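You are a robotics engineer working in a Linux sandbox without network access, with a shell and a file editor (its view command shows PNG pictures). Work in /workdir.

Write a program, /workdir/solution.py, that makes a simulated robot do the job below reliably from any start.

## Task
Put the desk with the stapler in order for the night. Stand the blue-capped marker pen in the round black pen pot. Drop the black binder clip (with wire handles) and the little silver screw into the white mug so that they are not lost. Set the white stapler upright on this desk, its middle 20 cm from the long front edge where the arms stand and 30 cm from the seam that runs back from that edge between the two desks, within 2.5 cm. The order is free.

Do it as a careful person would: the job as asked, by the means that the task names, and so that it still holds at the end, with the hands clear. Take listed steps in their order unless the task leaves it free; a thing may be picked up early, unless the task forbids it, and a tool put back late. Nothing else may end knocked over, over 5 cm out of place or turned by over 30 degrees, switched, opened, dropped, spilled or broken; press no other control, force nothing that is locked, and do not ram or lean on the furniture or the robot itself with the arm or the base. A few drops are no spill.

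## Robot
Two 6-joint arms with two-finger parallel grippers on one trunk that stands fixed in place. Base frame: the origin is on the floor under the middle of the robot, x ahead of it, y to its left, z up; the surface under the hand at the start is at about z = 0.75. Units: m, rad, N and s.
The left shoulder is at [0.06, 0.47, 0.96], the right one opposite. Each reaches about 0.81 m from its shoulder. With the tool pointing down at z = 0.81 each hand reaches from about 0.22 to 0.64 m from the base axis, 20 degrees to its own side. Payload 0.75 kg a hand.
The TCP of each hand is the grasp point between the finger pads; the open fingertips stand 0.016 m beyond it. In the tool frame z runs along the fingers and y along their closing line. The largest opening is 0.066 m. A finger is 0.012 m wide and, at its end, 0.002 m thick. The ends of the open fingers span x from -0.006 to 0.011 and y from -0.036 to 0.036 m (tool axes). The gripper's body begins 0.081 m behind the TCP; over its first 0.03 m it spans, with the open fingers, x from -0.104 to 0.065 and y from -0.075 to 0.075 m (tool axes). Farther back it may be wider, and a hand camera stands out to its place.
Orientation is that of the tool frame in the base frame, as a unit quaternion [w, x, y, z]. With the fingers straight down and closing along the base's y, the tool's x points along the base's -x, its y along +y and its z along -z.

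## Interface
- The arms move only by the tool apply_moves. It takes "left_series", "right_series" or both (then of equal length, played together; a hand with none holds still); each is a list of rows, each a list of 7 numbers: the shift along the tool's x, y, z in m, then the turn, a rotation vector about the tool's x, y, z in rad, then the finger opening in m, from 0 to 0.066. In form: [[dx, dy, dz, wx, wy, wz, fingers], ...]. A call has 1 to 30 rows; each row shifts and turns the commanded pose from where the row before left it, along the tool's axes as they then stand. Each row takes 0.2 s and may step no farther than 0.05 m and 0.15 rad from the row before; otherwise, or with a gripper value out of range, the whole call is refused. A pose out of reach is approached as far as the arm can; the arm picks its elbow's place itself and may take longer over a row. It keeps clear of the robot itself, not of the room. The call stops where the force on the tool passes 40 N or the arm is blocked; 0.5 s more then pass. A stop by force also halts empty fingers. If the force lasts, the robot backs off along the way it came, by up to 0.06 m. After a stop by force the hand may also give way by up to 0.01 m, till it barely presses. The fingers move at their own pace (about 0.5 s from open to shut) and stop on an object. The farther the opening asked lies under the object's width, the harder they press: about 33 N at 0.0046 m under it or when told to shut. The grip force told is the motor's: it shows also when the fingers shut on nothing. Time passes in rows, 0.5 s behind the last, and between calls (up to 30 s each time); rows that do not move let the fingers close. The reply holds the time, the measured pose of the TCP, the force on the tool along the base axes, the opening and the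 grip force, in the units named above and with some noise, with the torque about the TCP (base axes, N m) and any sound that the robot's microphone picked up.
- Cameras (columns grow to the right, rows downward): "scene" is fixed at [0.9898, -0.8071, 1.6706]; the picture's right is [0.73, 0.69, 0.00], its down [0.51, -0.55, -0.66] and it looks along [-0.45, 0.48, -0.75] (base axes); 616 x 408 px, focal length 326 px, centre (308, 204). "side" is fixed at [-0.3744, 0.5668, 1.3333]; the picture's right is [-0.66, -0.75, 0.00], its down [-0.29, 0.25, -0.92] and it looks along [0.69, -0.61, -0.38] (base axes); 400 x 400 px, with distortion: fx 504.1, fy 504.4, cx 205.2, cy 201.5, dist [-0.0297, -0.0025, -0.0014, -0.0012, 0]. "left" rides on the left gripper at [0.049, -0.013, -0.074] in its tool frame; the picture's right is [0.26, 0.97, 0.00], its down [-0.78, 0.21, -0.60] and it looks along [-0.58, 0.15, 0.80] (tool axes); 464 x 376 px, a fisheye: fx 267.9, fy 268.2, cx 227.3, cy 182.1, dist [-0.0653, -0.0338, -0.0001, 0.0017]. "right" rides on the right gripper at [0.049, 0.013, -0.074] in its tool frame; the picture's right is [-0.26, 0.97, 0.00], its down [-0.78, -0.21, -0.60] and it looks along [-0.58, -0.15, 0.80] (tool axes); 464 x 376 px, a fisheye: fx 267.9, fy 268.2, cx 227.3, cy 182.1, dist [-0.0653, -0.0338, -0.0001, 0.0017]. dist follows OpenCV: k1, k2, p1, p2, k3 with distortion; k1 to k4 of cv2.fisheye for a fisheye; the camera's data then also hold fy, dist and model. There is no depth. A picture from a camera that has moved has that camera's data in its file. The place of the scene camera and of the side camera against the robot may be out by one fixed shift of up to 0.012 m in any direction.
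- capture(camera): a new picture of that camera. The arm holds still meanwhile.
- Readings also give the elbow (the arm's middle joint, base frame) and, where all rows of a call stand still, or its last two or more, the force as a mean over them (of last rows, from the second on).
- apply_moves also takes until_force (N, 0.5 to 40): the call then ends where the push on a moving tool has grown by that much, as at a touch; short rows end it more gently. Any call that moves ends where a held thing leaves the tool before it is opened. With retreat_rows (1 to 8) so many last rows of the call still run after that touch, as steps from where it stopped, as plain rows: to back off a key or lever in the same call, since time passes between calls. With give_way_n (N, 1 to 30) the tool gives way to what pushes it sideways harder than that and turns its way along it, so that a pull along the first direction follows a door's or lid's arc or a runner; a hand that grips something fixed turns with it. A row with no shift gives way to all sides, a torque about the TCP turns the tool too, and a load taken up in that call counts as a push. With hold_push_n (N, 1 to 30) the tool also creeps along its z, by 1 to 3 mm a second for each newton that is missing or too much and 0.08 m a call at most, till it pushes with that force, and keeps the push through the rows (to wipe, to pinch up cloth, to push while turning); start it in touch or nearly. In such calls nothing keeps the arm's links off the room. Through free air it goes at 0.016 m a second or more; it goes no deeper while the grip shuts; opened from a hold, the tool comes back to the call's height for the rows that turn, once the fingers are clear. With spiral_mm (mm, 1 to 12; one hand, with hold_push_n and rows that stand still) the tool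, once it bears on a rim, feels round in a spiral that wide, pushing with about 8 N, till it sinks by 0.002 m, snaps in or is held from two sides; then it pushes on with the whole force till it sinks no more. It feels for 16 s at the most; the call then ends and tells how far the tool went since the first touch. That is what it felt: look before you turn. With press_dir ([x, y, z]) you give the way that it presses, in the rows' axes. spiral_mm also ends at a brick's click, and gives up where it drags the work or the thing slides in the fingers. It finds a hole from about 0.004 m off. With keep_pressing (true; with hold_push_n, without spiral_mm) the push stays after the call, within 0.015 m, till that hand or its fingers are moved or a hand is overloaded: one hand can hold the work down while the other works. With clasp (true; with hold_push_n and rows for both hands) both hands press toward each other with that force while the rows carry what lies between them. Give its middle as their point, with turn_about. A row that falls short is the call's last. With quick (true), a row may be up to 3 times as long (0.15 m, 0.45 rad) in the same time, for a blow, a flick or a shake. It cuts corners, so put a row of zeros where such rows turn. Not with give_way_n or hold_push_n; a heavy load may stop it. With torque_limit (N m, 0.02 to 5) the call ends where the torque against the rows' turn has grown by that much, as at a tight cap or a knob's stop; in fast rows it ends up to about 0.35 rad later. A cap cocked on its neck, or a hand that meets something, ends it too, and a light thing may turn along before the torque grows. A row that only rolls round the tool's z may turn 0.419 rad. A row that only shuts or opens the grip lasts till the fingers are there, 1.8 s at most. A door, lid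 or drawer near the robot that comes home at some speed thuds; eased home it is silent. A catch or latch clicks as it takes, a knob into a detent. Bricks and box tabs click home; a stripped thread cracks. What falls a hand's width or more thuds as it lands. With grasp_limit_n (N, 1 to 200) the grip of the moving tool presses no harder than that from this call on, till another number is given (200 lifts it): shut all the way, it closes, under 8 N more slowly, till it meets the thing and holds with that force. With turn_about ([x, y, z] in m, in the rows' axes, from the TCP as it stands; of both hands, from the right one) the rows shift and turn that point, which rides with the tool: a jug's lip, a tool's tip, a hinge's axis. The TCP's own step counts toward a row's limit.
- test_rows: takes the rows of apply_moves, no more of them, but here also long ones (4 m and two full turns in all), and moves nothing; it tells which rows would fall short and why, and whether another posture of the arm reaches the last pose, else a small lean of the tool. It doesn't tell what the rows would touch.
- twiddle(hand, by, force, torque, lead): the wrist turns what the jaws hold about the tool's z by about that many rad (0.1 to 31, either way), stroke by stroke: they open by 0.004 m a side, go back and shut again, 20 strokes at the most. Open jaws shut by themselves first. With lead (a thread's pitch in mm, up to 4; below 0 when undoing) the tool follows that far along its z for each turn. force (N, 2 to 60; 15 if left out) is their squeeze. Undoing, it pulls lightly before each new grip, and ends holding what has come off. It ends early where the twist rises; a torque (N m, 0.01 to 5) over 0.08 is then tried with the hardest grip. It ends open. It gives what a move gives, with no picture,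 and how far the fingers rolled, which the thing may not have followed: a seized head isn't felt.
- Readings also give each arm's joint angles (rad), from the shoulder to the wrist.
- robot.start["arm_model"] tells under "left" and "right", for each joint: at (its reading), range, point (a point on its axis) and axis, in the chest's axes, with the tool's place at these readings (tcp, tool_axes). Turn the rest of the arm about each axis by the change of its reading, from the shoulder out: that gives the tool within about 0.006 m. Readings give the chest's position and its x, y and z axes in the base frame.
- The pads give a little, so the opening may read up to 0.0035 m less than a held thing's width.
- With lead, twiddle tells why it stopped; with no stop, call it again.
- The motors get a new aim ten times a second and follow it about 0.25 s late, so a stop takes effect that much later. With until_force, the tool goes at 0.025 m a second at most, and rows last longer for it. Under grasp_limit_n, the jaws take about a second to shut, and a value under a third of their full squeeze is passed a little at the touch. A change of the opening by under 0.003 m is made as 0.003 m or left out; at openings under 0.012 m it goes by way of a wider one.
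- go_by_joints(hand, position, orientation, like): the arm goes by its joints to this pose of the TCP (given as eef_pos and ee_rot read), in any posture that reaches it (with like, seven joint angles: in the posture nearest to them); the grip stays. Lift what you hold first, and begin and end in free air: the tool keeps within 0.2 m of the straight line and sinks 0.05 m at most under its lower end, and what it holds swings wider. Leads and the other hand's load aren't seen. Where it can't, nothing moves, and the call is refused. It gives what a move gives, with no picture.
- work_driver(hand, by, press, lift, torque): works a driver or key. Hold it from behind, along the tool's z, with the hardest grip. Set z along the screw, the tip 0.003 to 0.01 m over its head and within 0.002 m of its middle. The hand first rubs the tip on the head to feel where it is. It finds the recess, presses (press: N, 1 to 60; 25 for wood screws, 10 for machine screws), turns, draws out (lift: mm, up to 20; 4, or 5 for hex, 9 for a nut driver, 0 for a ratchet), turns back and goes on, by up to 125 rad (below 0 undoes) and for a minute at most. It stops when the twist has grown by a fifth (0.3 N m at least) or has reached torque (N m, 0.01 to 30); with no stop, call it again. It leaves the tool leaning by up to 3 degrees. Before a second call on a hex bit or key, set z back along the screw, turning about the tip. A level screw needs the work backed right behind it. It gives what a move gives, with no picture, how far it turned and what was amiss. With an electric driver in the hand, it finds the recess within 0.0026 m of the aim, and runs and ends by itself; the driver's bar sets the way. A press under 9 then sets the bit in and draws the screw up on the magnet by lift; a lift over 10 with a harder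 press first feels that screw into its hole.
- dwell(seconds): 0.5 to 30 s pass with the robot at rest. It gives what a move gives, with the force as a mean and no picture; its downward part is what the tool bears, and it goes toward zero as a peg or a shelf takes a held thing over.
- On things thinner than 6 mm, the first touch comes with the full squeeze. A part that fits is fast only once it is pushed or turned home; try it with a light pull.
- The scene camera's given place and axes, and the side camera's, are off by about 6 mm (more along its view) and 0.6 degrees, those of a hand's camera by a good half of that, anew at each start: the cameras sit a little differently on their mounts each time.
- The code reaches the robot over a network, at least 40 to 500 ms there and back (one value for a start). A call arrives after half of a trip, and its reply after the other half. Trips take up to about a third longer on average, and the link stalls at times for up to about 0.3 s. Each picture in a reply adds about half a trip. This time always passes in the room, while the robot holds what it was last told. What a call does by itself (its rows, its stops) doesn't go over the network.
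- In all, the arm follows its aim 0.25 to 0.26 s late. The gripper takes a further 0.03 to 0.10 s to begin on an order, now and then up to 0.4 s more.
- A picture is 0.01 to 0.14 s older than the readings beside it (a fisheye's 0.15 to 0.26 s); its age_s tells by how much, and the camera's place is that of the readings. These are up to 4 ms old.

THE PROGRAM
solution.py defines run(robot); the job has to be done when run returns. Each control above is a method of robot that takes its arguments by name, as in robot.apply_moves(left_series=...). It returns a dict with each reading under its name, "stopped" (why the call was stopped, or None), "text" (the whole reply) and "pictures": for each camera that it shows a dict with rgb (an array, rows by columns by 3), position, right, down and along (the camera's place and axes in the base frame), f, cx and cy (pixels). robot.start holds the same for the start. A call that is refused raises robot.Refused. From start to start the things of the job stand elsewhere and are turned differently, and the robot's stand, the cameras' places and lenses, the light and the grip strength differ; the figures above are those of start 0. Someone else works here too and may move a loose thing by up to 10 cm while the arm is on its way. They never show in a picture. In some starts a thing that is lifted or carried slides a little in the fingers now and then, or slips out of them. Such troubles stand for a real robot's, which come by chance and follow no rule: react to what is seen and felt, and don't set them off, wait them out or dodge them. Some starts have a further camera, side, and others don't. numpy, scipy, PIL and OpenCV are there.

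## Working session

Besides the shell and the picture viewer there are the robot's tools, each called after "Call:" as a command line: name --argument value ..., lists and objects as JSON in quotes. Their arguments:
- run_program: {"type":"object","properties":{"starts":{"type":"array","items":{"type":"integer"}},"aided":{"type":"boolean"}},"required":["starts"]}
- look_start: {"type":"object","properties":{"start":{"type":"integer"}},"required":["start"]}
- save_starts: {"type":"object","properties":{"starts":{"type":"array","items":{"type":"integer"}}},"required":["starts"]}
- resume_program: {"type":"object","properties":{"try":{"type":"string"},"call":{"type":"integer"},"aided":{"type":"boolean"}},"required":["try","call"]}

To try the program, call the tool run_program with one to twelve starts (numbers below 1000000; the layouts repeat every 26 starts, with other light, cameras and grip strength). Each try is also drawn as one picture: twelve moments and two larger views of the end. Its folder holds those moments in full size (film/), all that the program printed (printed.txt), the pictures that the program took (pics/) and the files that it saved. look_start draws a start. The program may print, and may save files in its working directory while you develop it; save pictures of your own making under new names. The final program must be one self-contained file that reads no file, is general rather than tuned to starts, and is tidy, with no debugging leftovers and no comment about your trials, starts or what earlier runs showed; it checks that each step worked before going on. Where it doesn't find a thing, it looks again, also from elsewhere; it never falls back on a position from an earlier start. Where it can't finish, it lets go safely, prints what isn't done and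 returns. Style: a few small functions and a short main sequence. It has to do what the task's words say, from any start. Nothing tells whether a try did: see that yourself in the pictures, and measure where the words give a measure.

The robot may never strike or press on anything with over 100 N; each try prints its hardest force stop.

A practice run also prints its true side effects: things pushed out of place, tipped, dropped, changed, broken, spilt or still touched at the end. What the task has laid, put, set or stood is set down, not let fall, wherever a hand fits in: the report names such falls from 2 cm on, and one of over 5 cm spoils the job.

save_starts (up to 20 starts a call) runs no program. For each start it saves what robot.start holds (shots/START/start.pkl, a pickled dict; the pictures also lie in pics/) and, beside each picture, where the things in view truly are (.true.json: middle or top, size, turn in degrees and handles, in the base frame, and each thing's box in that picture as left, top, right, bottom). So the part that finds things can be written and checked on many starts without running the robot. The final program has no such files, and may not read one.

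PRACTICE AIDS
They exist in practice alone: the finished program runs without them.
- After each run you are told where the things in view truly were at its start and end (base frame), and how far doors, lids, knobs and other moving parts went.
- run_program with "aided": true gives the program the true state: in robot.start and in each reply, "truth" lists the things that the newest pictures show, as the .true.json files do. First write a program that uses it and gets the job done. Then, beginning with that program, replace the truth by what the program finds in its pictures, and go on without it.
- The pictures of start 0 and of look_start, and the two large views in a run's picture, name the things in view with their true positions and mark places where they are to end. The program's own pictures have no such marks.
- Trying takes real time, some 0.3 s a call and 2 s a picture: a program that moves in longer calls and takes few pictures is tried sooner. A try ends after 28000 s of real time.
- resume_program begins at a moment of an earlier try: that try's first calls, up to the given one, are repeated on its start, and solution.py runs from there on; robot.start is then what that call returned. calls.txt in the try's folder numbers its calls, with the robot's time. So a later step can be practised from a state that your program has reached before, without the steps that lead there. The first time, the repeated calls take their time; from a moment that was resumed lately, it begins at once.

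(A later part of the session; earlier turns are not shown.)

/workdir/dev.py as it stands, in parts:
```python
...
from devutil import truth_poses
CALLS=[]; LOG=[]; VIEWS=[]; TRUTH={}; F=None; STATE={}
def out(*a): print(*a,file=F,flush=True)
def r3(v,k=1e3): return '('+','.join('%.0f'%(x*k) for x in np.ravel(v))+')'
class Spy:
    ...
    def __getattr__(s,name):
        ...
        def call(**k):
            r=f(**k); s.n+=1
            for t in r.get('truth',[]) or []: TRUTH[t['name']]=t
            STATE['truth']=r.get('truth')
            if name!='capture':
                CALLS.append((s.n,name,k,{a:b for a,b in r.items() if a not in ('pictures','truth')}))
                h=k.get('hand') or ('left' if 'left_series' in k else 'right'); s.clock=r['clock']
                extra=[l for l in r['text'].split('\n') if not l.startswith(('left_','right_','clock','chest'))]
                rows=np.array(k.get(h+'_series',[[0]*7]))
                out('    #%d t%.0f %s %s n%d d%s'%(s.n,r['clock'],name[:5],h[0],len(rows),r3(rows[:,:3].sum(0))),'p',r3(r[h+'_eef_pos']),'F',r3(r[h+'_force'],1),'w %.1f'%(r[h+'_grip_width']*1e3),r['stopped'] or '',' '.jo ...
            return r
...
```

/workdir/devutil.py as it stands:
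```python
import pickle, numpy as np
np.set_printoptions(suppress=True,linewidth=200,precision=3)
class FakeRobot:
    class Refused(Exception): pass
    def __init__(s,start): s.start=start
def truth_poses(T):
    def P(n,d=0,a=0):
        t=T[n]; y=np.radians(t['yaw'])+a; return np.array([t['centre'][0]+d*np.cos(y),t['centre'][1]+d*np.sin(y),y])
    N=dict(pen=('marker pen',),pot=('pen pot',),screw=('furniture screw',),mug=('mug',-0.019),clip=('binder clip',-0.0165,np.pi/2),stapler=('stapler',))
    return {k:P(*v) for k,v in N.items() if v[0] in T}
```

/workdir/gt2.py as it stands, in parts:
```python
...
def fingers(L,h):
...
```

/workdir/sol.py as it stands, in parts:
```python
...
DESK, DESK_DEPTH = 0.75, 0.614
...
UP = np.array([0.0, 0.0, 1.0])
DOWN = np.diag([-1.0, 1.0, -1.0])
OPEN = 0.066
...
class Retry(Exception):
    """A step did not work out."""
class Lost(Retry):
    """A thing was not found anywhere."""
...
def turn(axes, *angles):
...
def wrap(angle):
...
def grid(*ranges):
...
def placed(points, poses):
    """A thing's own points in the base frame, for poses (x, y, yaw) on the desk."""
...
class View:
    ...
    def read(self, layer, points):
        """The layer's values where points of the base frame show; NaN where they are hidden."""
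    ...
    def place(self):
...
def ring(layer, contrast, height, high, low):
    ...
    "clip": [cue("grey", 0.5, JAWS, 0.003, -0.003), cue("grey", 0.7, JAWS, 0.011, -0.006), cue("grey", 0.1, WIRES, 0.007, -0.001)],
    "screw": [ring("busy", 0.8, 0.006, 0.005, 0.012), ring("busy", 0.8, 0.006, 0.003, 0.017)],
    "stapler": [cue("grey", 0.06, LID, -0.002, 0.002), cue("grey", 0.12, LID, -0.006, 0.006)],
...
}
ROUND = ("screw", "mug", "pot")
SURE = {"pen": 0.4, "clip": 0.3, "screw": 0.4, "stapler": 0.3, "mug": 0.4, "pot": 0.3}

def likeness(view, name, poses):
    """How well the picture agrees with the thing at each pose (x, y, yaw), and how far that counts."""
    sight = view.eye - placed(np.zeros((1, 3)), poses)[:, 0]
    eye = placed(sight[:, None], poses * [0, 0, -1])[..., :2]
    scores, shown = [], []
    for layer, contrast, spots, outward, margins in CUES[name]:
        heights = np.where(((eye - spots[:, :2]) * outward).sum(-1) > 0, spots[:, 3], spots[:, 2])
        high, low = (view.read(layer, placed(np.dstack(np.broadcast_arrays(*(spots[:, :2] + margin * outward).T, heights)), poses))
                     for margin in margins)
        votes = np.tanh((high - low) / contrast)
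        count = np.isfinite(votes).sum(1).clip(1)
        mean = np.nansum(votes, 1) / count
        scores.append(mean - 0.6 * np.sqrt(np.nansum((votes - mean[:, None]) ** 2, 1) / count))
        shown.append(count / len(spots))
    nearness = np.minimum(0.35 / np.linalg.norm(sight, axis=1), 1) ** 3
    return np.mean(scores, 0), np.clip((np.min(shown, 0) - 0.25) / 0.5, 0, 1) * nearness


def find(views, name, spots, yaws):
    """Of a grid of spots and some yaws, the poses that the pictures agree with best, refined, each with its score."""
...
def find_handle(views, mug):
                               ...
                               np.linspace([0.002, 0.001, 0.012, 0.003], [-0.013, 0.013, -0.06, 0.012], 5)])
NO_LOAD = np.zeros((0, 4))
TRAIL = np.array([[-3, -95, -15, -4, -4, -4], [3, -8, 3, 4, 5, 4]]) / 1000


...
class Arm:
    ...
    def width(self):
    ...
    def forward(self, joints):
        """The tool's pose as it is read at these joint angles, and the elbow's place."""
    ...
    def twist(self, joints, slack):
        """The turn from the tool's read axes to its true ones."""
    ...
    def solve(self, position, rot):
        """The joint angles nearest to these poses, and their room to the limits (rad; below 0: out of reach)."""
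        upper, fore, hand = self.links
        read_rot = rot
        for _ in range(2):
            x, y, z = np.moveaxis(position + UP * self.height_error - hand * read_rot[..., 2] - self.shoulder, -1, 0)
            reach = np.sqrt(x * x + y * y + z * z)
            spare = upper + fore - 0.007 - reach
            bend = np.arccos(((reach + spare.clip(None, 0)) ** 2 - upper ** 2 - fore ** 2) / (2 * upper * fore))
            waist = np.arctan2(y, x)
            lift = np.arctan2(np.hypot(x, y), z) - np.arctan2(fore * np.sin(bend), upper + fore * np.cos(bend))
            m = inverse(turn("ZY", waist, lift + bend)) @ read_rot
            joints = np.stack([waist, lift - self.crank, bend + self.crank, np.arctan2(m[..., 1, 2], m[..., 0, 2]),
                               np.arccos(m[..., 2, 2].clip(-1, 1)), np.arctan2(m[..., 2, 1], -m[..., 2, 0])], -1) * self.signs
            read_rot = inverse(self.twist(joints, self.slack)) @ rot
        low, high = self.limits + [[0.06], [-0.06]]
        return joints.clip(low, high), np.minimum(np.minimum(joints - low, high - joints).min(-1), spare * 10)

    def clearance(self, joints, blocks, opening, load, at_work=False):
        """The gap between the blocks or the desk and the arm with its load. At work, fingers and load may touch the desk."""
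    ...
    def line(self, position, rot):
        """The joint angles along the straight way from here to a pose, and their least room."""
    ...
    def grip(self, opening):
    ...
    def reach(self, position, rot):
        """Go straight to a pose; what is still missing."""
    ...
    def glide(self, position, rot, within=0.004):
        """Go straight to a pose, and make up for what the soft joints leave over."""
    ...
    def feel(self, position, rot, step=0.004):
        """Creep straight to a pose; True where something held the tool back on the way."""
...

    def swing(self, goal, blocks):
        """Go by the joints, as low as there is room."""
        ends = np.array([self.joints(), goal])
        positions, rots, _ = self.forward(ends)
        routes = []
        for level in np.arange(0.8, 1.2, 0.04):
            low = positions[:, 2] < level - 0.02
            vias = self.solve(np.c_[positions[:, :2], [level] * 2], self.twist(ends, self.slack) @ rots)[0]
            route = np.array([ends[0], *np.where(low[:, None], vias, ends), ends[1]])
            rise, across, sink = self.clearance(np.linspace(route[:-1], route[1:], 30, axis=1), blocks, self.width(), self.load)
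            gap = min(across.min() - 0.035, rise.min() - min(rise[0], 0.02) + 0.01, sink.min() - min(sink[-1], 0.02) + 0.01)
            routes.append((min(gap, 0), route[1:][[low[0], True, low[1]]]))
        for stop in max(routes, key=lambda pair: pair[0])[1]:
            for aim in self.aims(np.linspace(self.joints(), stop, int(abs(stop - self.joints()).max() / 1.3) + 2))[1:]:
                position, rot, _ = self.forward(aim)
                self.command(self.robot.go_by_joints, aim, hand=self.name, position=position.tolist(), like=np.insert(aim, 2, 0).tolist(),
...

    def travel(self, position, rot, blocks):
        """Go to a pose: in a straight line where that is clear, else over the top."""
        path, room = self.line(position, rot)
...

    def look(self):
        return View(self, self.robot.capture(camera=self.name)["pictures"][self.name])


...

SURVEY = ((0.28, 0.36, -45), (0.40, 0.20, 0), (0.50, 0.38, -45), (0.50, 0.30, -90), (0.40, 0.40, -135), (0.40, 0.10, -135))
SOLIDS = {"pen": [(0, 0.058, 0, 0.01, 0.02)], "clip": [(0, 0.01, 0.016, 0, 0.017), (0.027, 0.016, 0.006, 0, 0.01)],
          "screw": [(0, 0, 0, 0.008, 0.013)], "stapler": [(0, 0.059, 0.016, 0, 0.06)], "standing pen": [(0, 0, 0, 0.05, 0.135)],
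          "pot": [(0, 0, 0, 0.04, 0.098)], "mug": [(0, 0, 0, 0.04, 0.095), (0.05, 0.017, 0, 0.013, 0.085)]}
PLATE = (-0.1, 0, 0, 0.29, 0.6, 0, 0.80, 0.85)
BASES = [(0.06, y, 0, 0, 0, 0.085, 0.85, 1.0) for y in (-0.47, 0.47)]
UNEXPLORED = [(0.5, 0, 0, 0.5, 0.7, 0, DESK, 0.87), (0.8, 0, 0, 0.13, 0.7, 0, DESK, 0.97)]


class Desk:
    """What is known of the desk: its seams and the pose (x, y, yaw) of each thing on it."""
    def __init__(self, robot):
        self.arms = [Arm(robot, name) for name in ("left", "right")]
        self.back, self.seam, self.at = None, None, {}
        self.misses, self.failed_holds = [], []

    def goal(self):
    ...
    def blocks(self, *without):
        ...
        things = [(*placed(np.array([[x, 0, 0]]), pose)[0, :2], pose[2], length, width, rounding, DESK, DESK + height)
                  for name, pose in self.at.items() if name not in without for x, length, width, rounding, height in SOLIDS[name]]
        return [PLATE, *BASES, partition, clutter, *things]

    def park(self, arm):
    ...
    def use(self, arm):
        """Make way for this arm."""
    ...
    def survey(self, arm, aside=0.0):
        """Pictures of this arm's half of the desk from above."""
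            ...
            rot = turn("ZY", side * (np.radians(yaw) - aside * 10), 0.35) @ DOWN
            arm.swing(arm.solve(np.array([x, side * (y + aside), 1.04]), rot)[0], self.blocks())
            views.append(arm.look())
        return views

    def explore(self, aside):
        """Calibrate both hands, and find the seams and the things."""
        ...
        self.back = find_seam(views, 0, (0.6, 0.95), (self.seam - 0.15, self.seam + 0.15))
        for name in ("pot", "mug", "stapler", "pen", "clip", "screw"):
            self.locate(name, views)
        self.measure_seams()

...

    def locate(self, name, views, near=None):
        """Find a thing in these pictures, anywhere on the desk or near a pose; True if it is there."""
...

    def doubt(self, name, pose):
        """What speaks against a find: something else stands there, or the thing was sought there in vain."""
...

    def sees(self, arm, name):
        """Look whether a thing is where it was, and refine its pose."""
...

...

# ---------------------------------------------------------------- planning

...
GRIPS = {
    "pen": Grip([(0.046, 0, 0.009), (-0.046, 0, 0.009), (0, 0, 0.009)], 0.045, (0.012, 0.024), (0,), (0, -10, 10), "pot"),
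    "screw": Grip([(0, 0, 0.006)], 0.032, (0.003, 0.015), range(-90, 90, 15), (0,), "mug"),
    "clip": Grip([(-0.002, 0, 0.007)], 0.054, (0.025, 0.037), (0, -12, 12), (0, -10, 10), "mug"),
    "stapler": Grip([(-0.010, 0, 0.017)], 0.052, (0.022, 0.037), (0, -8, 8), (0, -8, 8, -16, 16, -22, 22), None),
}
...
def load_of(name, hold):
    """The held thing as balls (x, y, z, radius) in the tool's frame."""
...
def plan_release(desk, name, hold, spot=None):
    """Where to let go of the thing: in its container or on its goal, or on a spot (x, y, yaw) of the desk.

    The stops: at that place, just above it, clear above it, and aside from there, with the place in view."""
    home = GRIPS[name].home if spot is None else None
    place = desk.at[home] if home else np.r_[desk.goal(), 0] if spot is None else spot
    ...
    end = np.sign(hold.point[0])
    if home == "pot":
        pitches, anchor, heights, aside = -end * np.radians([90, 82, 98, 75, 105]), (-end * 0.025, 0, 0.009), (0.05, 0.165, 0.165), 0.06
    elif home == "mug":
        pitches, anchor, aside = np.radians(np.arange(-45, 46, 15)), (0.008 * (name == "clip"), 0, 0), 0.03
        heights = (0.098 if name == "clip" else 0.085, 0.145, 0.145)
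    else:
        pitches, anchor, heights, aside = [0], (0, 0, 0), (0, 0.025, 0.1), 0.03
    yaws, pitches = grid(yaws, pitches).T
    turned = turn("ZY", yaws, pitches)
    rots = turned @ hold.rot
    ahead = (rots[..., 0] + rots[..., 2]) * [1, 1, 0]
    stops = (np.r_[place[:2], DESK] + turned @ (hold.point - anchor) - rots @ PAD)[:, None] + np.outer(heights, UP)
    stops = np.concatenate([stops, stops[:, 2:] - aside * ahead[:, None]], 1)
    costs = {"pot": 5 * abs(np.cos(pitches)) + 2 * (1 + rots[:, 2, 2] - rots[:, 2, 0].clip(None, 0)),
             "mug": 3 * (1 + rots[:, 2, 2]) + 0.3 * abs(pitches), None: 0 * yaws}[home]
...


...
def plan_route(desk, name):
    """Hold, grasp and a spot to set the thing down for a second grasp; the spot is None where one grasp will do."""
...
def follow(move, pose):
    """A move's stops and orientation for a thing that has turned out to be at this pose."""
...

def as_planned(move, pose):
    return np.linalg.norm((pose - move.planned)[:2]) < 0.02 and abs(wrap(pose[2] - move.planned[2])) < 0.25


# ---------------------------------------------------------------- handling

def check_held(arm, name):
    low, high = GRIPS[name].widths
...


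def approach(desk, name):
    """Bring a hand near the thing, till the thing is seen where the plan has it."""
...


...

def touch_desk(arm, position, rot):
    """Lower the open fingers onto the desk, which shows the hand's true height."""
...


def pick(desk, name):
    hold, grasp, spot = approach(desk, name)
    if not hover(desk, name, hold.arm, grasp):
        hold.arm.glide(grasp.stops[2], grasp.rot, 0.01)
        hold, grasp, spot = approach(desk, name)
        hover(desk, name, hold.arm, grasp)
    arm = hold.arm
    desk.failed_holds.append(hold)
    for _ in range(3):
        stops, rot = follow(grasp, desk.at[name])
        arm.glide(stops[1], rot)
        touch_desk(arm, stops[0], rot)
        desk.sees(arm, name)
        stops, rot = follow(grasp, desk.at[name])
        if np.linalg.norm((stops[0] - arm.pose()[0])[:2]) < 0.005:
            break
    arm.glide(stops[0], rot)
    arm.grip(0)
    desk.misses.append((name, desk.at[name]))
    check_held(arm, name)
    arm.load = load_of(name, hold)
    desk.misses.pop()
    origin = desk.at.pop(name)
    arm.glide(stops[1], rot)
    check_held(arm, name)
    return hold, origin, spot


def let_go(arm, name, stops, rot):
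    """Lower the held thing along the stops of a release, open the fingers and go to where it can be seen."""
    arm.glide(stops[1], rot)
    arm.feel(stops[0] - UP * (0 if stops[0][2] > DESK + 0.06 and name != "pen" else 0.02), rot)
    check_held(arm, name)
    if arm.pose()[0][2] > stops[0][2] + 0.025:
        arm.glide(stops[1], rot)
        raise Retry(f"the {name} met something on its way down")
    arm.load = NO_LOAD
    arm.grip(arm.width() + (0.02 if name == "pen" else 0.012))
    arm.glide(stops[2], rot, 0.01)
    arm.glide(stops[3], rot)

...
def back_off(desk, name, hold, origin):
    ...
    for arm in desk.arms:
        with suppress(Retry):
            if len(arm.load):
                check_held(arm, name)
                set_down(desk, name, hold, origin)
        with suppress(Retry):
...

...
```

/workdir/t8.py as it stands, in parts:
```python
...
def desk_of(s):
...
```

View /workdir/v/a.png

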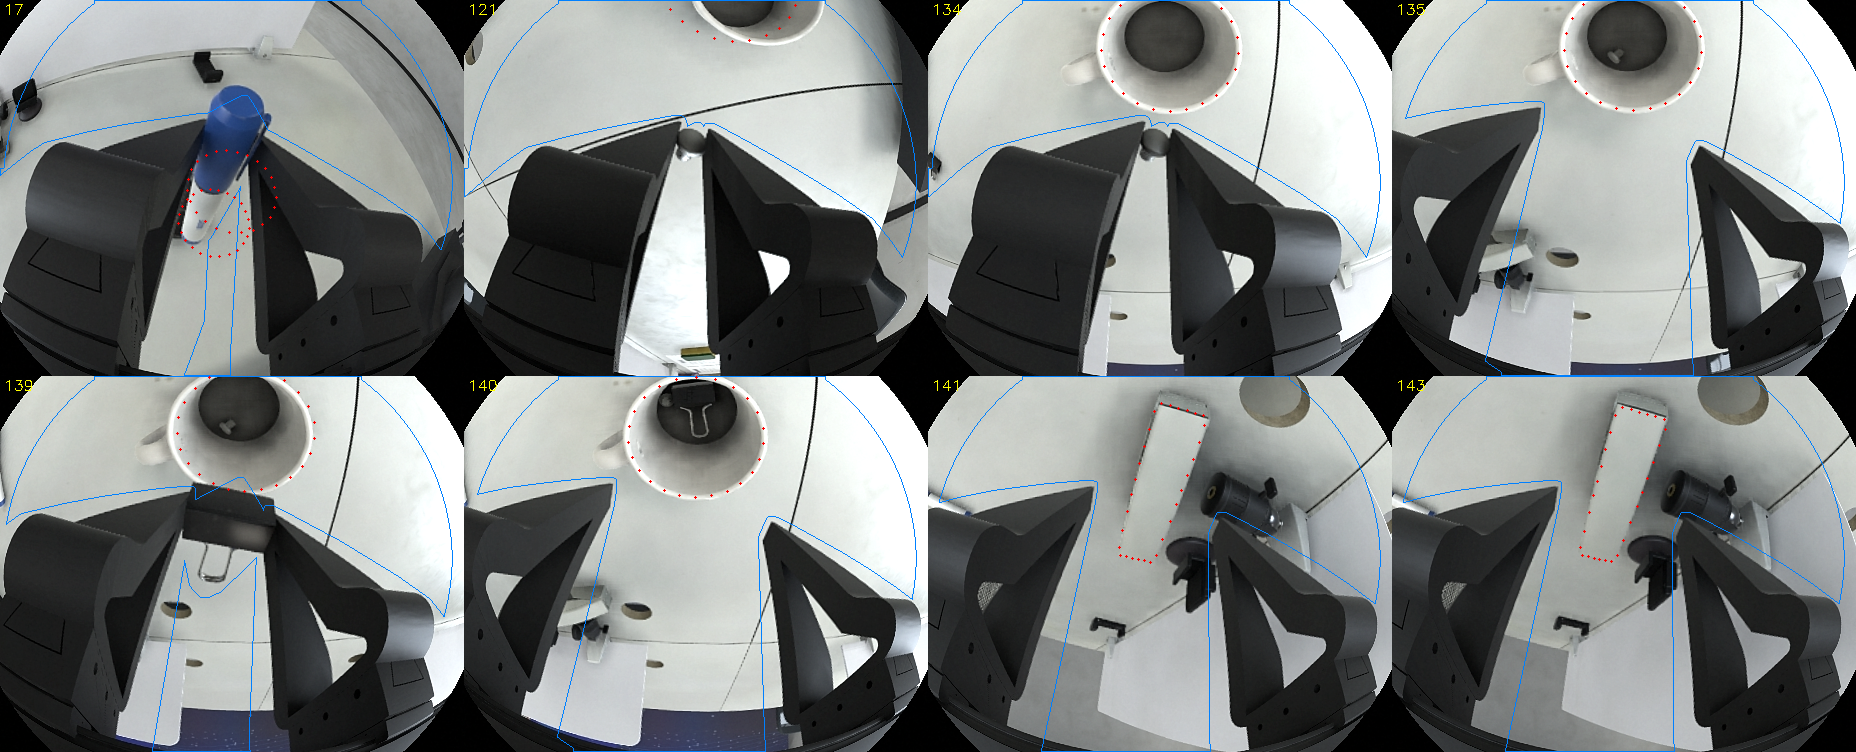

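```bash
cd /workdir && cp sol.py sol_v2.py && python - <<'E'
s=open('sol.py').read()
def rep(a,b,n=1):
    global s
    assert s.count(a)==n,(a,s.count(a))
    s=s.replace(a,b)
def between(a,b,new):
    global s
    i=s.index(a); j=s.index(b,i) if b else len(s)
    s=s[:i]+new+s[j:]
# vision
rep('''[ring("busy", 0.8, 0.006, 0.005, 0.012), ring("busy", 0.8, 0.006, 0.003, 0.017)]''','''[ring("busy", 1.0, 0.006, 0.0055, 0.013), ring("busy", 1.0, 0.006, 0.004, 0.018)]''')
rep('"screw": 0.4, "stapler"','"screw": 0.2, "stapler"')
rep('''        scores.append(mean - 0.6 * np.sqrt(np.nansum((votes - mean[:, None]) ** 2, 1) / count))
''','''        scatter = np.sqrt(np.nansum((votes - mean[:, None]) ** 2, 1) / count)
        scores.append(mean - (1.3 if name == "screw" else 0.6) * scatter)
''')
rep('spare * 10)','spare * 5)')
rep('''NO_LOAD = np.zeros((0, 4))
''','''NO_LOAD = np.zeros((0, 4))
TALL_THINGS = (0.5, 0, 0, 0.5, 0.7, 0, DESK, DESK + 0.1)
''')
between('    def swing(self, goal, blocks):','        for stop in max(routes','''    def swing(self, goal, blocks):
        """Go by the joints: up till there is room above all that may stand on the desk, across, and down."""
        ends = np.array([self.joints(), goal])
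        positions, rots, _ = self.forward(ends)
        routes = []
        for level in np.arange(0.9, 1.2, 0.025):
            low = positions[:, 2] < level - 0.015
            vias = self.solve(np.c_[positions[:, :2], [level] * 2], self.twist(ends, self.slack) @ rots)[0]
            route = np.array([ends[0], *np.where(low[:, None], vias, ends), ends[1]])
            legs = np.linspace(route[:-1], route[1:], 30, axis=1)
            rise, sink = self.clearance(legs[::2], blocks, self.width(), self.load)
            across = self.clearance(legs[1], [*blocks, TALL_THINGS], self.width(), self.load)
            gap = min(across.min() - 0.03, rise.min() - min(rise[0], 0.02) + 0.01, sink.min() - min(sink[-1], 0.02) + 0.01)
            routes.append((min(gap, 0), route[1:][[low[0], True, low[1]]]))
''')
between('    def travel(self','    def look(self)','''    def carry(self, position, rot, blocks):
        """Take a load to a pose: low and straight where that way is clear, else over the top."""
        path, room = self.line(position, rot)
        gaps = self.clearance(path, blocks, self.width(), self.load, at_work=True)
        if room > 0 and abs(np.diff(path, axis=0)).max() < 0.2 and gaps.min() > min(0.03, gaps[0], gaps[-1]) - 0.003:
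            self.reach(position, rot)
        else:
            self.swing(path[-1], blocks)

''')
between('SURVEY = (','PLATE = (','''SURVEY = ((0.28, 0.36, -45), (0.40, 0.20, 0), (0.50, 0.38, -45), (0.50, 0.30, -90), (0.40, 0.40, -135), (0.40, 0.10, -135))
ASIDES = (0, 0.04, 0.08)
SIGHT = np.array([-0.21, 0.0, 0.978])
SOLIDS = {"pen": [(0, 0.058, 0, 0.01, 0.02)], "clip": [(0, 0.01, 0.016, 0, 0.017), (0.027, 0.016, 0.006, 0, 0.01)],
          "screw": [(0, 0, 0, 0.008, 0.013)], "stapler": [(0, 0.059, 0.016, 0, 0.06)],
          "pot": [(0, 0, 0, 0.04, 0.098)], "mug": [(0, 0, 0, 0.04, 0.095), (0.05, 0.017, 0, 0.013, 0.085)]}
POT_WITH_PEN = [(0, 0, 0, 0.05, 0.135)]
''')
rep('''        self.back, self.seam, self.at = None, None, {}
''','''        self.back, self.seam, self.at, self.solids = None, None, {}, dict(SOLIDS)
''')
rep('''for x, length, width, rounding, height in SOLIDS[name]]
        return [PLATE''','''for x, length, width, rounding, height in self.solids[name]]
        return [PLATE''')
rep('''            arm.swing(arm.solve(np.array([x, side * (y + aside), 1.04]), rot)[0], self.blocks())
            views.append(arm.look())
''','''            with suppress(Retry):
                arm.swing(arm.solve(np.array([x, side * (y + aside), 1.04]), rot)[0], self.blocks())
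            views.append(arm.look())
''')
rep('''        for name in ("pot", "mug", "stapler", "pen", "clip", "screw"):
''','''        for name in THINGS:
''')
rep('''ROUND = ("screw", "mug", "pot")
''','''THINGS = ("pot", "mug", "stapler", "pen", "clip", "screw")
ROUND = ("screw", "mug", "pot")
''')
between('    def locate(self','    def doubt(self','''    def locate(self, name, views, within=None):
        """Find a thing in these pictures, anywhere on the desk or within a distance of its known place; True if it is there."""
        known, close = self.at.get(name), len(views) == 1
        low, high = (known[:2] - within, known[:2] + within + 0.001) if within else ((0.15, -0.45), (self.back - 0.09, self.seam + 0.15))
        spots = np.stack(np.meshgrid(*map(np.arange, low, high, [0.003 if name in ROUND else 0.006] * 2), indexing="ij"), -1)
        yaws = known[2] + np.arange(-1, 2) * np.pi / 12 if close else np.arange(24) * np.pi / 12
        found = find(views, name, spots, np.zeros(1) if name in ROUND else yaws)
        pose, score = max(((pose, score - (0 if close else self.doubt(name, pose))) for pose, score in found), key=lambda pair: pair[1])
        if name == "mug":
            pose[2] = known[2] if close else find_handle(views, pose)
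        if score > SURE[name]:
            self.at[name] = pose
        return score > SURE[name]

''')
between('    def sees(self','# ---------------------------------------------------------------- planning','''    def lookouts(self, arm, name, away, lean, like):
        """Joint angles, near to like and apart from one another, at which the camera sees a thing clear of the fingers."""
        rots = turn("ZY", *grid(np.arange(24) * np.pi / 12, np.arange(-1.2, 1.0, 0.2)).T) @ DOWN
        eyes = np.r_[self.at[name][:2], DESK] - away * rots @ SIGHT
        joints, room = arm.solve(eyes - rots @ arm.mount, rots)
        gap = arm.clearance(joints, self.blocks(), OPEN, arm.load)
        costs = 4 * abs(np.arccos(-rots[:, 2] @ SIGHT) - lean) + 8 * (0.25 - room).clip(0) + 100 * (0.04 - gap).clip(0)
        costs += 0.15 * abs(joints - like).sum(1)
        while True:
            best = costs.argmin()
            yield joints[best]
            costs += 3 * (1 - np.linalg.norm(eyes - eyes[best], axis=1) / 0.2).clip(0)

    def inspect(self, arm, name):
        """Find a thing in pictures of its surroundings from three sides, or else by a search."""
        self.use(arm)
        views = []
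        for joints in itertools.islice(self.lookouts(arm, name, 0.35, 0.45, arm.joints()), 3):
            arm.swing(joints, self.blocks())
            views.append(arm.look())
        if not self.locate(name, views, 0.12):
            self.search(name)

    def search(self, name):
        """Look for a thing all over the desk, and again from other places; note where the others are now."""
        self.at.pop(name, None)
        for aside in ASIDES:
            views = [view for arm in self.arms for view in self.survey(arm, aside)]
            for other in THINGS:
                if other == name or other in self.at:
                    self.locate(other, views)
            if name in self.at:
                return
        raise Lost(f"the {name} was not found")


''')
between('    The stops: at that place, just above it, clear','    home = GRIPS[name].home if spot','''    The stops: at that place, just above it, and clear above it."""
''')
between('    if home == "pot":\n        pitches','    yaws, pitches = grid','''    if home == "pot":
        pitches, anchor, heights = -end * np.radians([90, 82, 98, 75, 105]), (-end * 0.025, 0, 0.009), (0.05, 0.165, 0.165)
    elif home == "mug":
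        pitches, anchor = np.radians(np.arange(-45, 46, 15)), (0.008 * (name == "clip"), 0, 0)
        heights = (0.098 if name == "clip" else 0.085, 0.145, 0.145)
    else:
        pitches, anchor, heights = [0], (0, 0, 0), (0, 0.025, 0.09)
''')
rep('''    ahead = (rots[..., 0] + rots[..., 2]) * [1, 1, 0]
''','')
rep('''    stops = np.concatenate([stops, stops[:, 2:] - aside * ahead[:, None]], 1)
''','')
between('def as_planned(','def check_held(','''# ---------------------------------------------------------------- handling

''')
between('def approach(desk','def touch_desk(','''def aim_at(desk, arm, name):
    """Refine a thing's pose from a close picture. Of the stapler, white on white, only the long edges tell anything."""
    known = desk.at[name]
    if name == "stapler":
        along = np.array([np.cos(known[2]), np.sin(known[2]), 0])
        desk.locate(name, [arm.look()], 0.006)
        desk.at[name] = desk.at[name] - along * (along @ (desk.at[name] - known))
    elif not desk.locate(name, [arm.look()], 0.027):
        desk.misses.append((name, known))
        raise Retry(f"the {name} is not where it was")


def approach(desk, name):
    """Bring an open hand to where it sees the thing as the plan has it."""
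    for _ in range(3):
        hold, grasp, spot = plan_route(desk, name)
        desk.use(hold.arm)
        desk.tried.append(hold)
        hold.arm.swing(hold.arm.solve(grasp.stops[2], grasp.rot)[0], desk.blocks())
        hold.arm.grip(GRIPS[name].opening)
        aim_at(desk, hold.arm, name)
        off = desk.at[name] - grasp.planned
        if np.linalg.norm(off[:2]) < 0.02 and abs(wrap(off[2])) < 0.25:
            return hold, grasp, spot
    raise Retry(f"the {name} is never where it was seen")


''')
between('def pick(desk',None,'''def pick(desk, name):
    """Grasp a thing and lift it a little; how it is held, where it lay, and where to set it down for a second grasp."""
    hold, grasp, spot = approach(desk, name)
    arm = hold.arm
    stops, rot = follow(grasp, desk.at[name])
    arm.glide(stops[2], rot)
    if arm.feel(stops[1], rot, 0.006):
        raise Retry(f"something is in the way above the {name}")
    if name != "stapler":
        aim_at(desk, arm, name)
        stops, rot = follow(grasp, desk.at[name])
        arm.glide(stops[1], rot)
    touch_desk(arm, stops[0], rot)
    arm.glide(stops[0], rot)
    arm.grip(0)
    origin = desk.at[name]
    if arm.width() < 0.003:
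        desk.misses.append((name, origin))
    check_held(arm, name)
    arm.load = load_of(name, hold)
    del desk.at[name]
    arm.glide(stops[1], rot)
    check_held(arm, name)
    return hold, origin, spot


def let_go(arm, name, stops, rot, beyond):
    """Lower the held thing to a release's first stop, or beyond it till it stands; then open the fingers and rise."""
    arm.glide(stops[1], rot)
    check_held(arm, name)
    arm.feel(stops[0] - beyond * UP, rot)
    if arm.pose()[0][2] > stops[0][2] + 0.025:
        arm.glide(stops[1], rot)
        raise Retry(f"the {name} met something on its way down")
    arm.load = NO_LOAD
    arm.grip(arm.width() + (0.012 if name in ("screw", "clip") else 0.02))
    arm.glide(stops[2], rot, 0.01)
    arm.grip(OPEN)


def set_down(desk, name, hold, spot):
    """Set the held thing on a spot of the desk, or on its goal."""
    release = plan_release(desk, name, hold, spot)
    if not release:
        raise Retry(f"no room to set the {name} down")
    desk.use(hold.arm)
    hold.arm.carry(release.stops[1], release.rot, desk.blocks())
    let_go(hold.arm, name, release.stops, release.rot, 0.02)
    along = release.rot @ hold.rot[0]
    desk.at[name] = np.r_[release.planned[:2], np.arctan2(along[1], along[0])]


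def look_into(desk, arm, home, like):
    """A small map of what shows in a container from above. One that is no longer where it was is sought first."""
    height, radius = {"mug": (0.01, 0.04), "pot": (0.09, 0.036)}[home]
    points = np.insert(grid(*[np.linspace(-radius, radius, 81)] * 2), 2, height, 1)
    for _ in range(3):
        desk.use(arm)
        arm.swing(next(desk.lookouts(arm, home, 0.28, 0, like)), desk.blocks())
        view, known = arm.look(), desk.at[home]
        if not desk.locate(home, [view], 0.027):
            desk.inspect(arm, home)
        elif np.linalg.norm((desk.at[home] - known)[:2]) < 0.02:
            grey = view.read("grey", placed(points, desk.at[home] * [1, 1, 0]))
            return np.where(np.hypot(*points.T[:2]) < radius, grey, np.nan).reshape(81, 81)
    raise Retry(f"the {home} is never where it was seen")


def something_new(before, after):
    """How many cells of a container's map are far lighter or darker than anything near them was before."""
    high, low = maximum_filter(np.nan_to_num(before, nan=np.inf), 7), minimum_filter(np.nan_to_num(before, nan=-np.inf), 7)
    return np.sum((after > high + 0.3) | (after < low - 0.3))


def put_in(desk, name, hold):
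    """Put the held thing into its container; True if it is seen there."""
    arm, home = hold.arm, GRIPS[name].home
    release = plan_release(desk, name, hold)
    like = arm.solve(release.stops[1], release.rot)[0] if release else arm.joints()
    before = look_into(desk, arm, home, like)
    check_held(arm, name)
    release = plan_release(desk, name, hold)
    if not release:
        raise Retry(f"this hand cannot reach the {home}")
    arm.swing(arm.solve(release.stops[1], release.rot)[0], desk.blocks())
    let_go(arm, name, release.stops, release.rot, 0.02 if home == "pot" else 0)
    if home == "pot":
        desk.solids[home] = POT_WITH_PEN
    return something_new(before, look_into(desk, arm, home, like)) > 10


def back_off(desk, name, hold, origin):
    """After a trouble: put back what is still held, and lift the open hands clear."""
    for arm in desk.arms:
        with suppress(Retry):
            if len(arm.load):
                check_held(arm, name)
                set_down(desk, name, hold, origin)
        with suppress(Retry):
            position, rot = arm.pose()
            if len(arm.load) and arm.width() > 0.003:
                arm.feel(np.r_[position[:2], DESK], rot, 0.006)
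        with suppress(Retry):
            arm.load = NO_LOAD
            position, rot = arm.pose()
            if position[2] < 0.9:
                arm.grip(arm.width() + 0.012)
                arm.reach(position + 0.07 * UP, rot)
            arm.grip(OPEN)
    desk.at.pop(name, None)


def put_away(desk, name):
    """Bring one thing to its place, with several attempts; True once it is seen there."""
    desk.tried, home = [], GRIPS[name].home
    for _ in range(8):
        hold = origin = None
        try:
            for needed in filter(None, (home, name)):
                if needed not in desk.at:
                    desk.search(needed)
            if not home:
                desk.inspect(desk.arms[0], name)
                if np.linalg.norm(desk.at[name][:2] - desk.goal()) < 0.012:
                    return True
            hold, origin, spot = pick(desk, name)
            if spot is not None or not home:
                set_down(desk, name, hold, spot)
            elif put_in(desk, name, hold):
                return True
        except Retry as trouble:
            print(trouble)
            back_off(desk, name, hold, origin)
            if isinstance(trouble, Lost):
                break
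    return False


def run(robot):
    desk = Desk(robot)
    undone = list(GRIPS)
    for aside in ASIDES:
        with suppress(Retry):
            desk.explore(aside)
            undone = [name for name in GRIPS if not put_away(desk, name)]
            break
    for arm in desk.arms:
        with suppress(Retry):
            desk.park(arm)
    for name in undone:
        print(f"Not done: the {name} was not seen in its place.")
''')
s=s.replace('failed_holds','tried')
open('sol.py','w').write(s)
d=open('dev.py').read()
d=d.replace("            r=f(**k); s.n+=1\n","            if s.n>=BUDGET: raise RuntimeError('call budget')\n            r=f(**k); s.n+=1\n").replace("STATE={}\n","STATE={}; BUDGET=520\n")
open('dev.py','w').write(d)
E
cat > t20.py <<'E'
from t8 import *
d=desk_of(0); a=d.arms[0]
for aside in ASIDES:
    print(aside,[(round(float(j[2]),2),round(float(r),2)) for x,y,yaw in SURVEY for j,r in [a.solve(np.array([x,y+aside,1.04]),turn("ZY",np.radians(yaw)-aside*10,0.35)@DOWN)]])
def show(a,j,d,n):
    p,r,_=a.forward(j); e=p+r@a.mount; s=np.r_[d.at[n][:2],DESK]-e
    ray=r.T@s/np.linalg.norm(s); l=turn('Z',-d.at[n][2])@s
    return '[%s e%.1f gap%d off%d]'%('lean%d'%np.degrees(np.arccos(-s[2]/np.linalg.norm(s))) if n!='stapler' else '%d/%d'%tuple(np.degrees(np.arctan2(l[:2],-l[2]))),j[2],a.clearance(j,d.blocks(),OPEN,a.load)*1e3,np.degrees(np.arccos(min(ray@SIGHT,1))))
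for s in range(13):
    d=desk_of(s); o=[]
    for n in ('pen','clip'):
        h,g,spot=plan_route(d,n); r=plan_release(d,n,h); a=h.arm; a.load=load_of(n,h); d.at.pop(n); like=a.solve(r.stops[1],r.rot)[0]
        j=next(d.lookouts(a,GRIPS[n].home,0.28,0,like)); o.append(a.name[0]+show(a,j,d,GRIPS[n].home)+'d%.1f'%abs(j-like).max()); a.load=NO_LOAD
    a=d.arms[0]
    o+=[show(a,j,d,'stapler') for j in itertools.islice(d.lookouts(a,'stapler',0.35,0.45,a.joints()),3)]
    print(s,*o)
E
python t20.py
```

```text
0 [(1.85, 0.36), (1.0, 0.18), (0.85, 0.11), (0.91, 0.16), (1.84, 0.82), (0.83, 0.11)]
0.04 [(1.95, 0.42), (1.08, 0.16), (1.07, 0.25), (1.22, 0.35), (1.95, 0.49), (1.25, 0.37)]
0.08 [(2.07, 0.54), (1.22, 0.21), (1.27, 0.39), (1.44, 0.53), (1.98, -0.09), (1.52, 0.6)]
0 r[lean0 e1.6 gap57 off0]d0.8 l[lean0 e1.6 gap74 off0]d0.3 [17/19 e0.5 gap93 off25] [17/19 e0.5 gap93 off25] [17/19 e0.5 gap93 off25]
1 l[lean39 e0.5 gap64 off39]d3.6 l[lean4 e0.5 gap62 off4]d0.6 [18/23 e0.5 gap110 off28] [18/23 e0.5 gap110 off28] [18/23 e0.5 gap110 off28]
2 r[lean12 e0.5 gap50 off12]d1.6 l[lean0 e1.3 gap74 off0]d0.6 [15/25 e0.5 gap118 off28] [15/25 e0.5 gap118 off28] [15/25 e0.5 gap118 off28]
3 l[lean30 e0.5 gap69 off30]d2.6 l[lean0 e1.7 gap72 off0]d0.6 [10/18 e0.5 gap101 off20] [10/18 e0.5 gap101 off20] [10/18 e0.5 gap101 off20]
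4 l[lean39 e0.5 gap56 off38]d1.4 l[lean0 e1.2 gap81 off0]d0.4 [13/20 e0.5 gap105 off23] [13/20 e0.5 gap105 off23] [13/20 e0.5 gap105 off23]
5 r[lean13 e0.5 gap0 off13]d1.1 l[lean1 e0.5 gap79 off0]d0.8 [18/23 e0.5 gap117 off28] [18/23 e0.5 gap117 off28] [18/23 e0.5 gap117 off28]
6 r[lean0 e1.1 gap48 off0]d0.8 l[lean0 e1.3 gap81 off0]d0.6 [11/15 e0.5 gap92 off18] [11/15 e0.5 gap92 off18] [11/15 e0.5 gap92 off18]
7 l[lean40 e0.5 gap50 off39]d1.4 l[lean0 e1.8 gap81 off0]d0.4 [11/18 e0.5 gap104 off20] [11/18 e0.5 gap104 off20] [11/18 e0.5 gap104 off20]
8 r[lean1 e0.5 gap63 off0]d1.2 l[lean0 e1.6 gap79 off0]d0.5 [18/23 e0.5 gap107 off28] [18/23 e0.5 gap107 off28] [18/23 e0.5 gap107 off28]
9 r[lean28 e0.5 gap44 off28]d1.2 l[lean1 e0.5 gap80 off0]d0.8 [22/29 e0.5 gap143 off34] [22/29 e0.5 gap143 off34] [22/29 e0.5 gap143 off34]
10 r[lean0 e1.1 gap49 off0]d0.8 l[lean0 e1.0 gap78 off0]d0.3 [5/10 e0.5 gap90 off11] [5/10 e0.5 gap90 off11] [5/10 e0.5 gap90 off11]
11 r[lean38 e0.5 gap68 off37]d1.2 l[lean0 e0.8 gap78 off0]d0.7 [14/21 e0.5 gap106 off24] [14/21 e0.5 gap106 off24] [14/21 e0.5 gap106 off24]
12 l[lean40 e0.5 gap75 off40]d1.2 l[lean0 e0.8 gap81 off0]d0.6 [21/25 e0.5 gap121 off30] [21/25 e0.5 gap121 off30] [21/25 e0.5 gap121 off30]/workdir/sol.py:577: RuntimeWarning: invalid value encountered in arccos
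  costs = 4 * abs(np.arccos(-rots[:, 2] @ SIGHT) - lean) + 8 * (0.25 - room).clip(0) + 100 * (0.04 - gap).clip(0)
```

```bash
cd /workdir && wc -l sol.py && python - <<'E'
s=open('sol.py').read()
a='np.arccos(-rots[:, 2] @ SIGHT)'
if a in s:
    s=s.replace(a,'np.arccos((-rots[:, 2] @ SIGHT).clip(-1, 1))')
s=s.replace('(0.28, 0.36, -45), (0.40, 0.20, 0), (0.50, 0.38, -45), (0.50, 0.30, -90), (0.40, 0.40, -135), (0.40, 0.10, -135))','(0.28, 0.36, -45), (0.39, 0.20, 0), (0.48, 0.38, -45), (0.48, 0.30, -90), (0.40, 0.40, -135), (0.39, 0.12, -135))')
s=s.replace('ASIDES = (0, 0.04, 0.08)','ASIDES = (0, 0.035, 0.07)')
open('sol.py','w').write(s)
E
python t20.py; grep -n BUDGET dev.py; cat solution.py
```

```text
911 sol.py
0 [(1.85, 0.36), (1.06, 0.21), (1.01, 0.17), (1.05, 0.23), (1.84, 0.82), (1.01, 0.21)]
0.035 [(1.94, 0.41), (1.12, 0.18), (1.17, 0.32), (1.29, 0.4), (1.94, 0.58), (1.33, 0.44)]
0.07 [(2.04, 0.5), (1.23, 0.21), (1.33, 0.44), (1.48, 0.56), (1.98, -0.03), (1.56, 0.64)]
0 r[lean0 e1.7 gap57 off0]d0.7 l[lean0 e1.7 gap74 off0]d0.2 [22/2 e1.3 gap108 off0] [6/34 e1.1 gap164 off0] [40/31 e1.8 gap118 off0]
1 l[lean22 e1.0 gap62 off0]d0.3 l[lean0 e1.1 gap80 off0]d0.9 [20/8 e1.4 gap133 off0] [6/34 e1.1 gap171 off0] [46/6 e1.2 gap94 off0]
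2 r[lean0 e1.0 gap73 off0]d1.6 l[lean0 e1.5 gap74 off0]d0.2 [20/8 e1.3 gap159 off0] [6/34 e1.2 gap160 off0] [33/3 e1.2 gap127 off0]
3 l[lean22 e1.2 gap69 off0]d0.8 l[lean0 e1.8 gap72 off0]d0.3 [22/2 e1.3 gap123 off0] [6/34 e1.5 gap177 off0] [40/31 e1.9 gap125 off0]
4 l[lean22 e1.2 gap69 off0]d0.7 l[lean0 e1.3 gap81 off0]d0.4 [20/8 e1.5 gap152 off0] [-4/34 e1.1 gap176 off0] [33/39 e1.9 gap147 off0]
5 r[lean0 e1.1 gap36 off0]d1.0 l[lean0 e1.1 gap81 off0]d0.4 [22/2 e1.1 gap124 off0] [6/34 e1.1 gap182 off0] [40/31 e1.7 gap137 off0]
6 r[lean0 e1.4 gap48 off0]d0.7 l[lean0 e1.5 gap81 off0]d0.2 [15/18 e1.1 gap157 off0] [33/-5 e1.3 gap89 off0] [-4/34 e1.2 gap176 off0]
7 l[lean22 e1.1 gap69 off0]d0.7 l[lean0 e1.8 gap81 off0]d0.4 [22/2 e1.3 gap127 off0] [6/34 e1.5 gap190 off0] [40/31 e1.9 gap136 off0]
8 r[lean0 e1.1 gap67 off0]d1.1 l[lean0 e1.7 gap79 off0]d0.2 [21/7 e1.4 gap140 off0] [6/34 e1.1 gap173 off0] [33/3 e1.4 gap120 off0]
9 r[lean10 e1.1 gap58 off0]d0.9 l[lean0 e1.2 gap81 off0]d0.4 [20/8 e1.2 gap154 off0] [5/33 e1.4 gap114 off0] [33/3 e1.2 gap99 off0]
10 r[lean0 e1.2 gap49 off0]d0.7 l[lean0 e1.1 gap81 off0]d0.4 [10/21 e1.4 gap146 off0] [33/-5 e1.3 gap151 off0] [-22/29 e1.0 gap127 off0]
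11 r[lean22 e1.2 gap68 off0]d0.7 l[lean0 e1.3 gap78 off0]d0.8 [20/8 e1.5 gap129 off0] [-4/34 e1.1 gap130 off0] [33/39 e1.9 gap95 off0]
12 l[lean22 e1.0 gap69 off0]d0.6 l[lean0 e1.1 gap81 off0]d0.3 [20/8 e1.3 gap152 off0] [5/33 e1.4 gap142 off0] [40/31 e1.7 gap149 off0]
4:CALLS=[]; LOG=[]; VIEWS=[]; TRUTH={}; F=None; STATE={}; BUDGET=520
12:            if s.n>=BUDGET: raise RuntimeError('call budget')
import sys
sys.path.insert(0, '/workdir')
from dev import run
```

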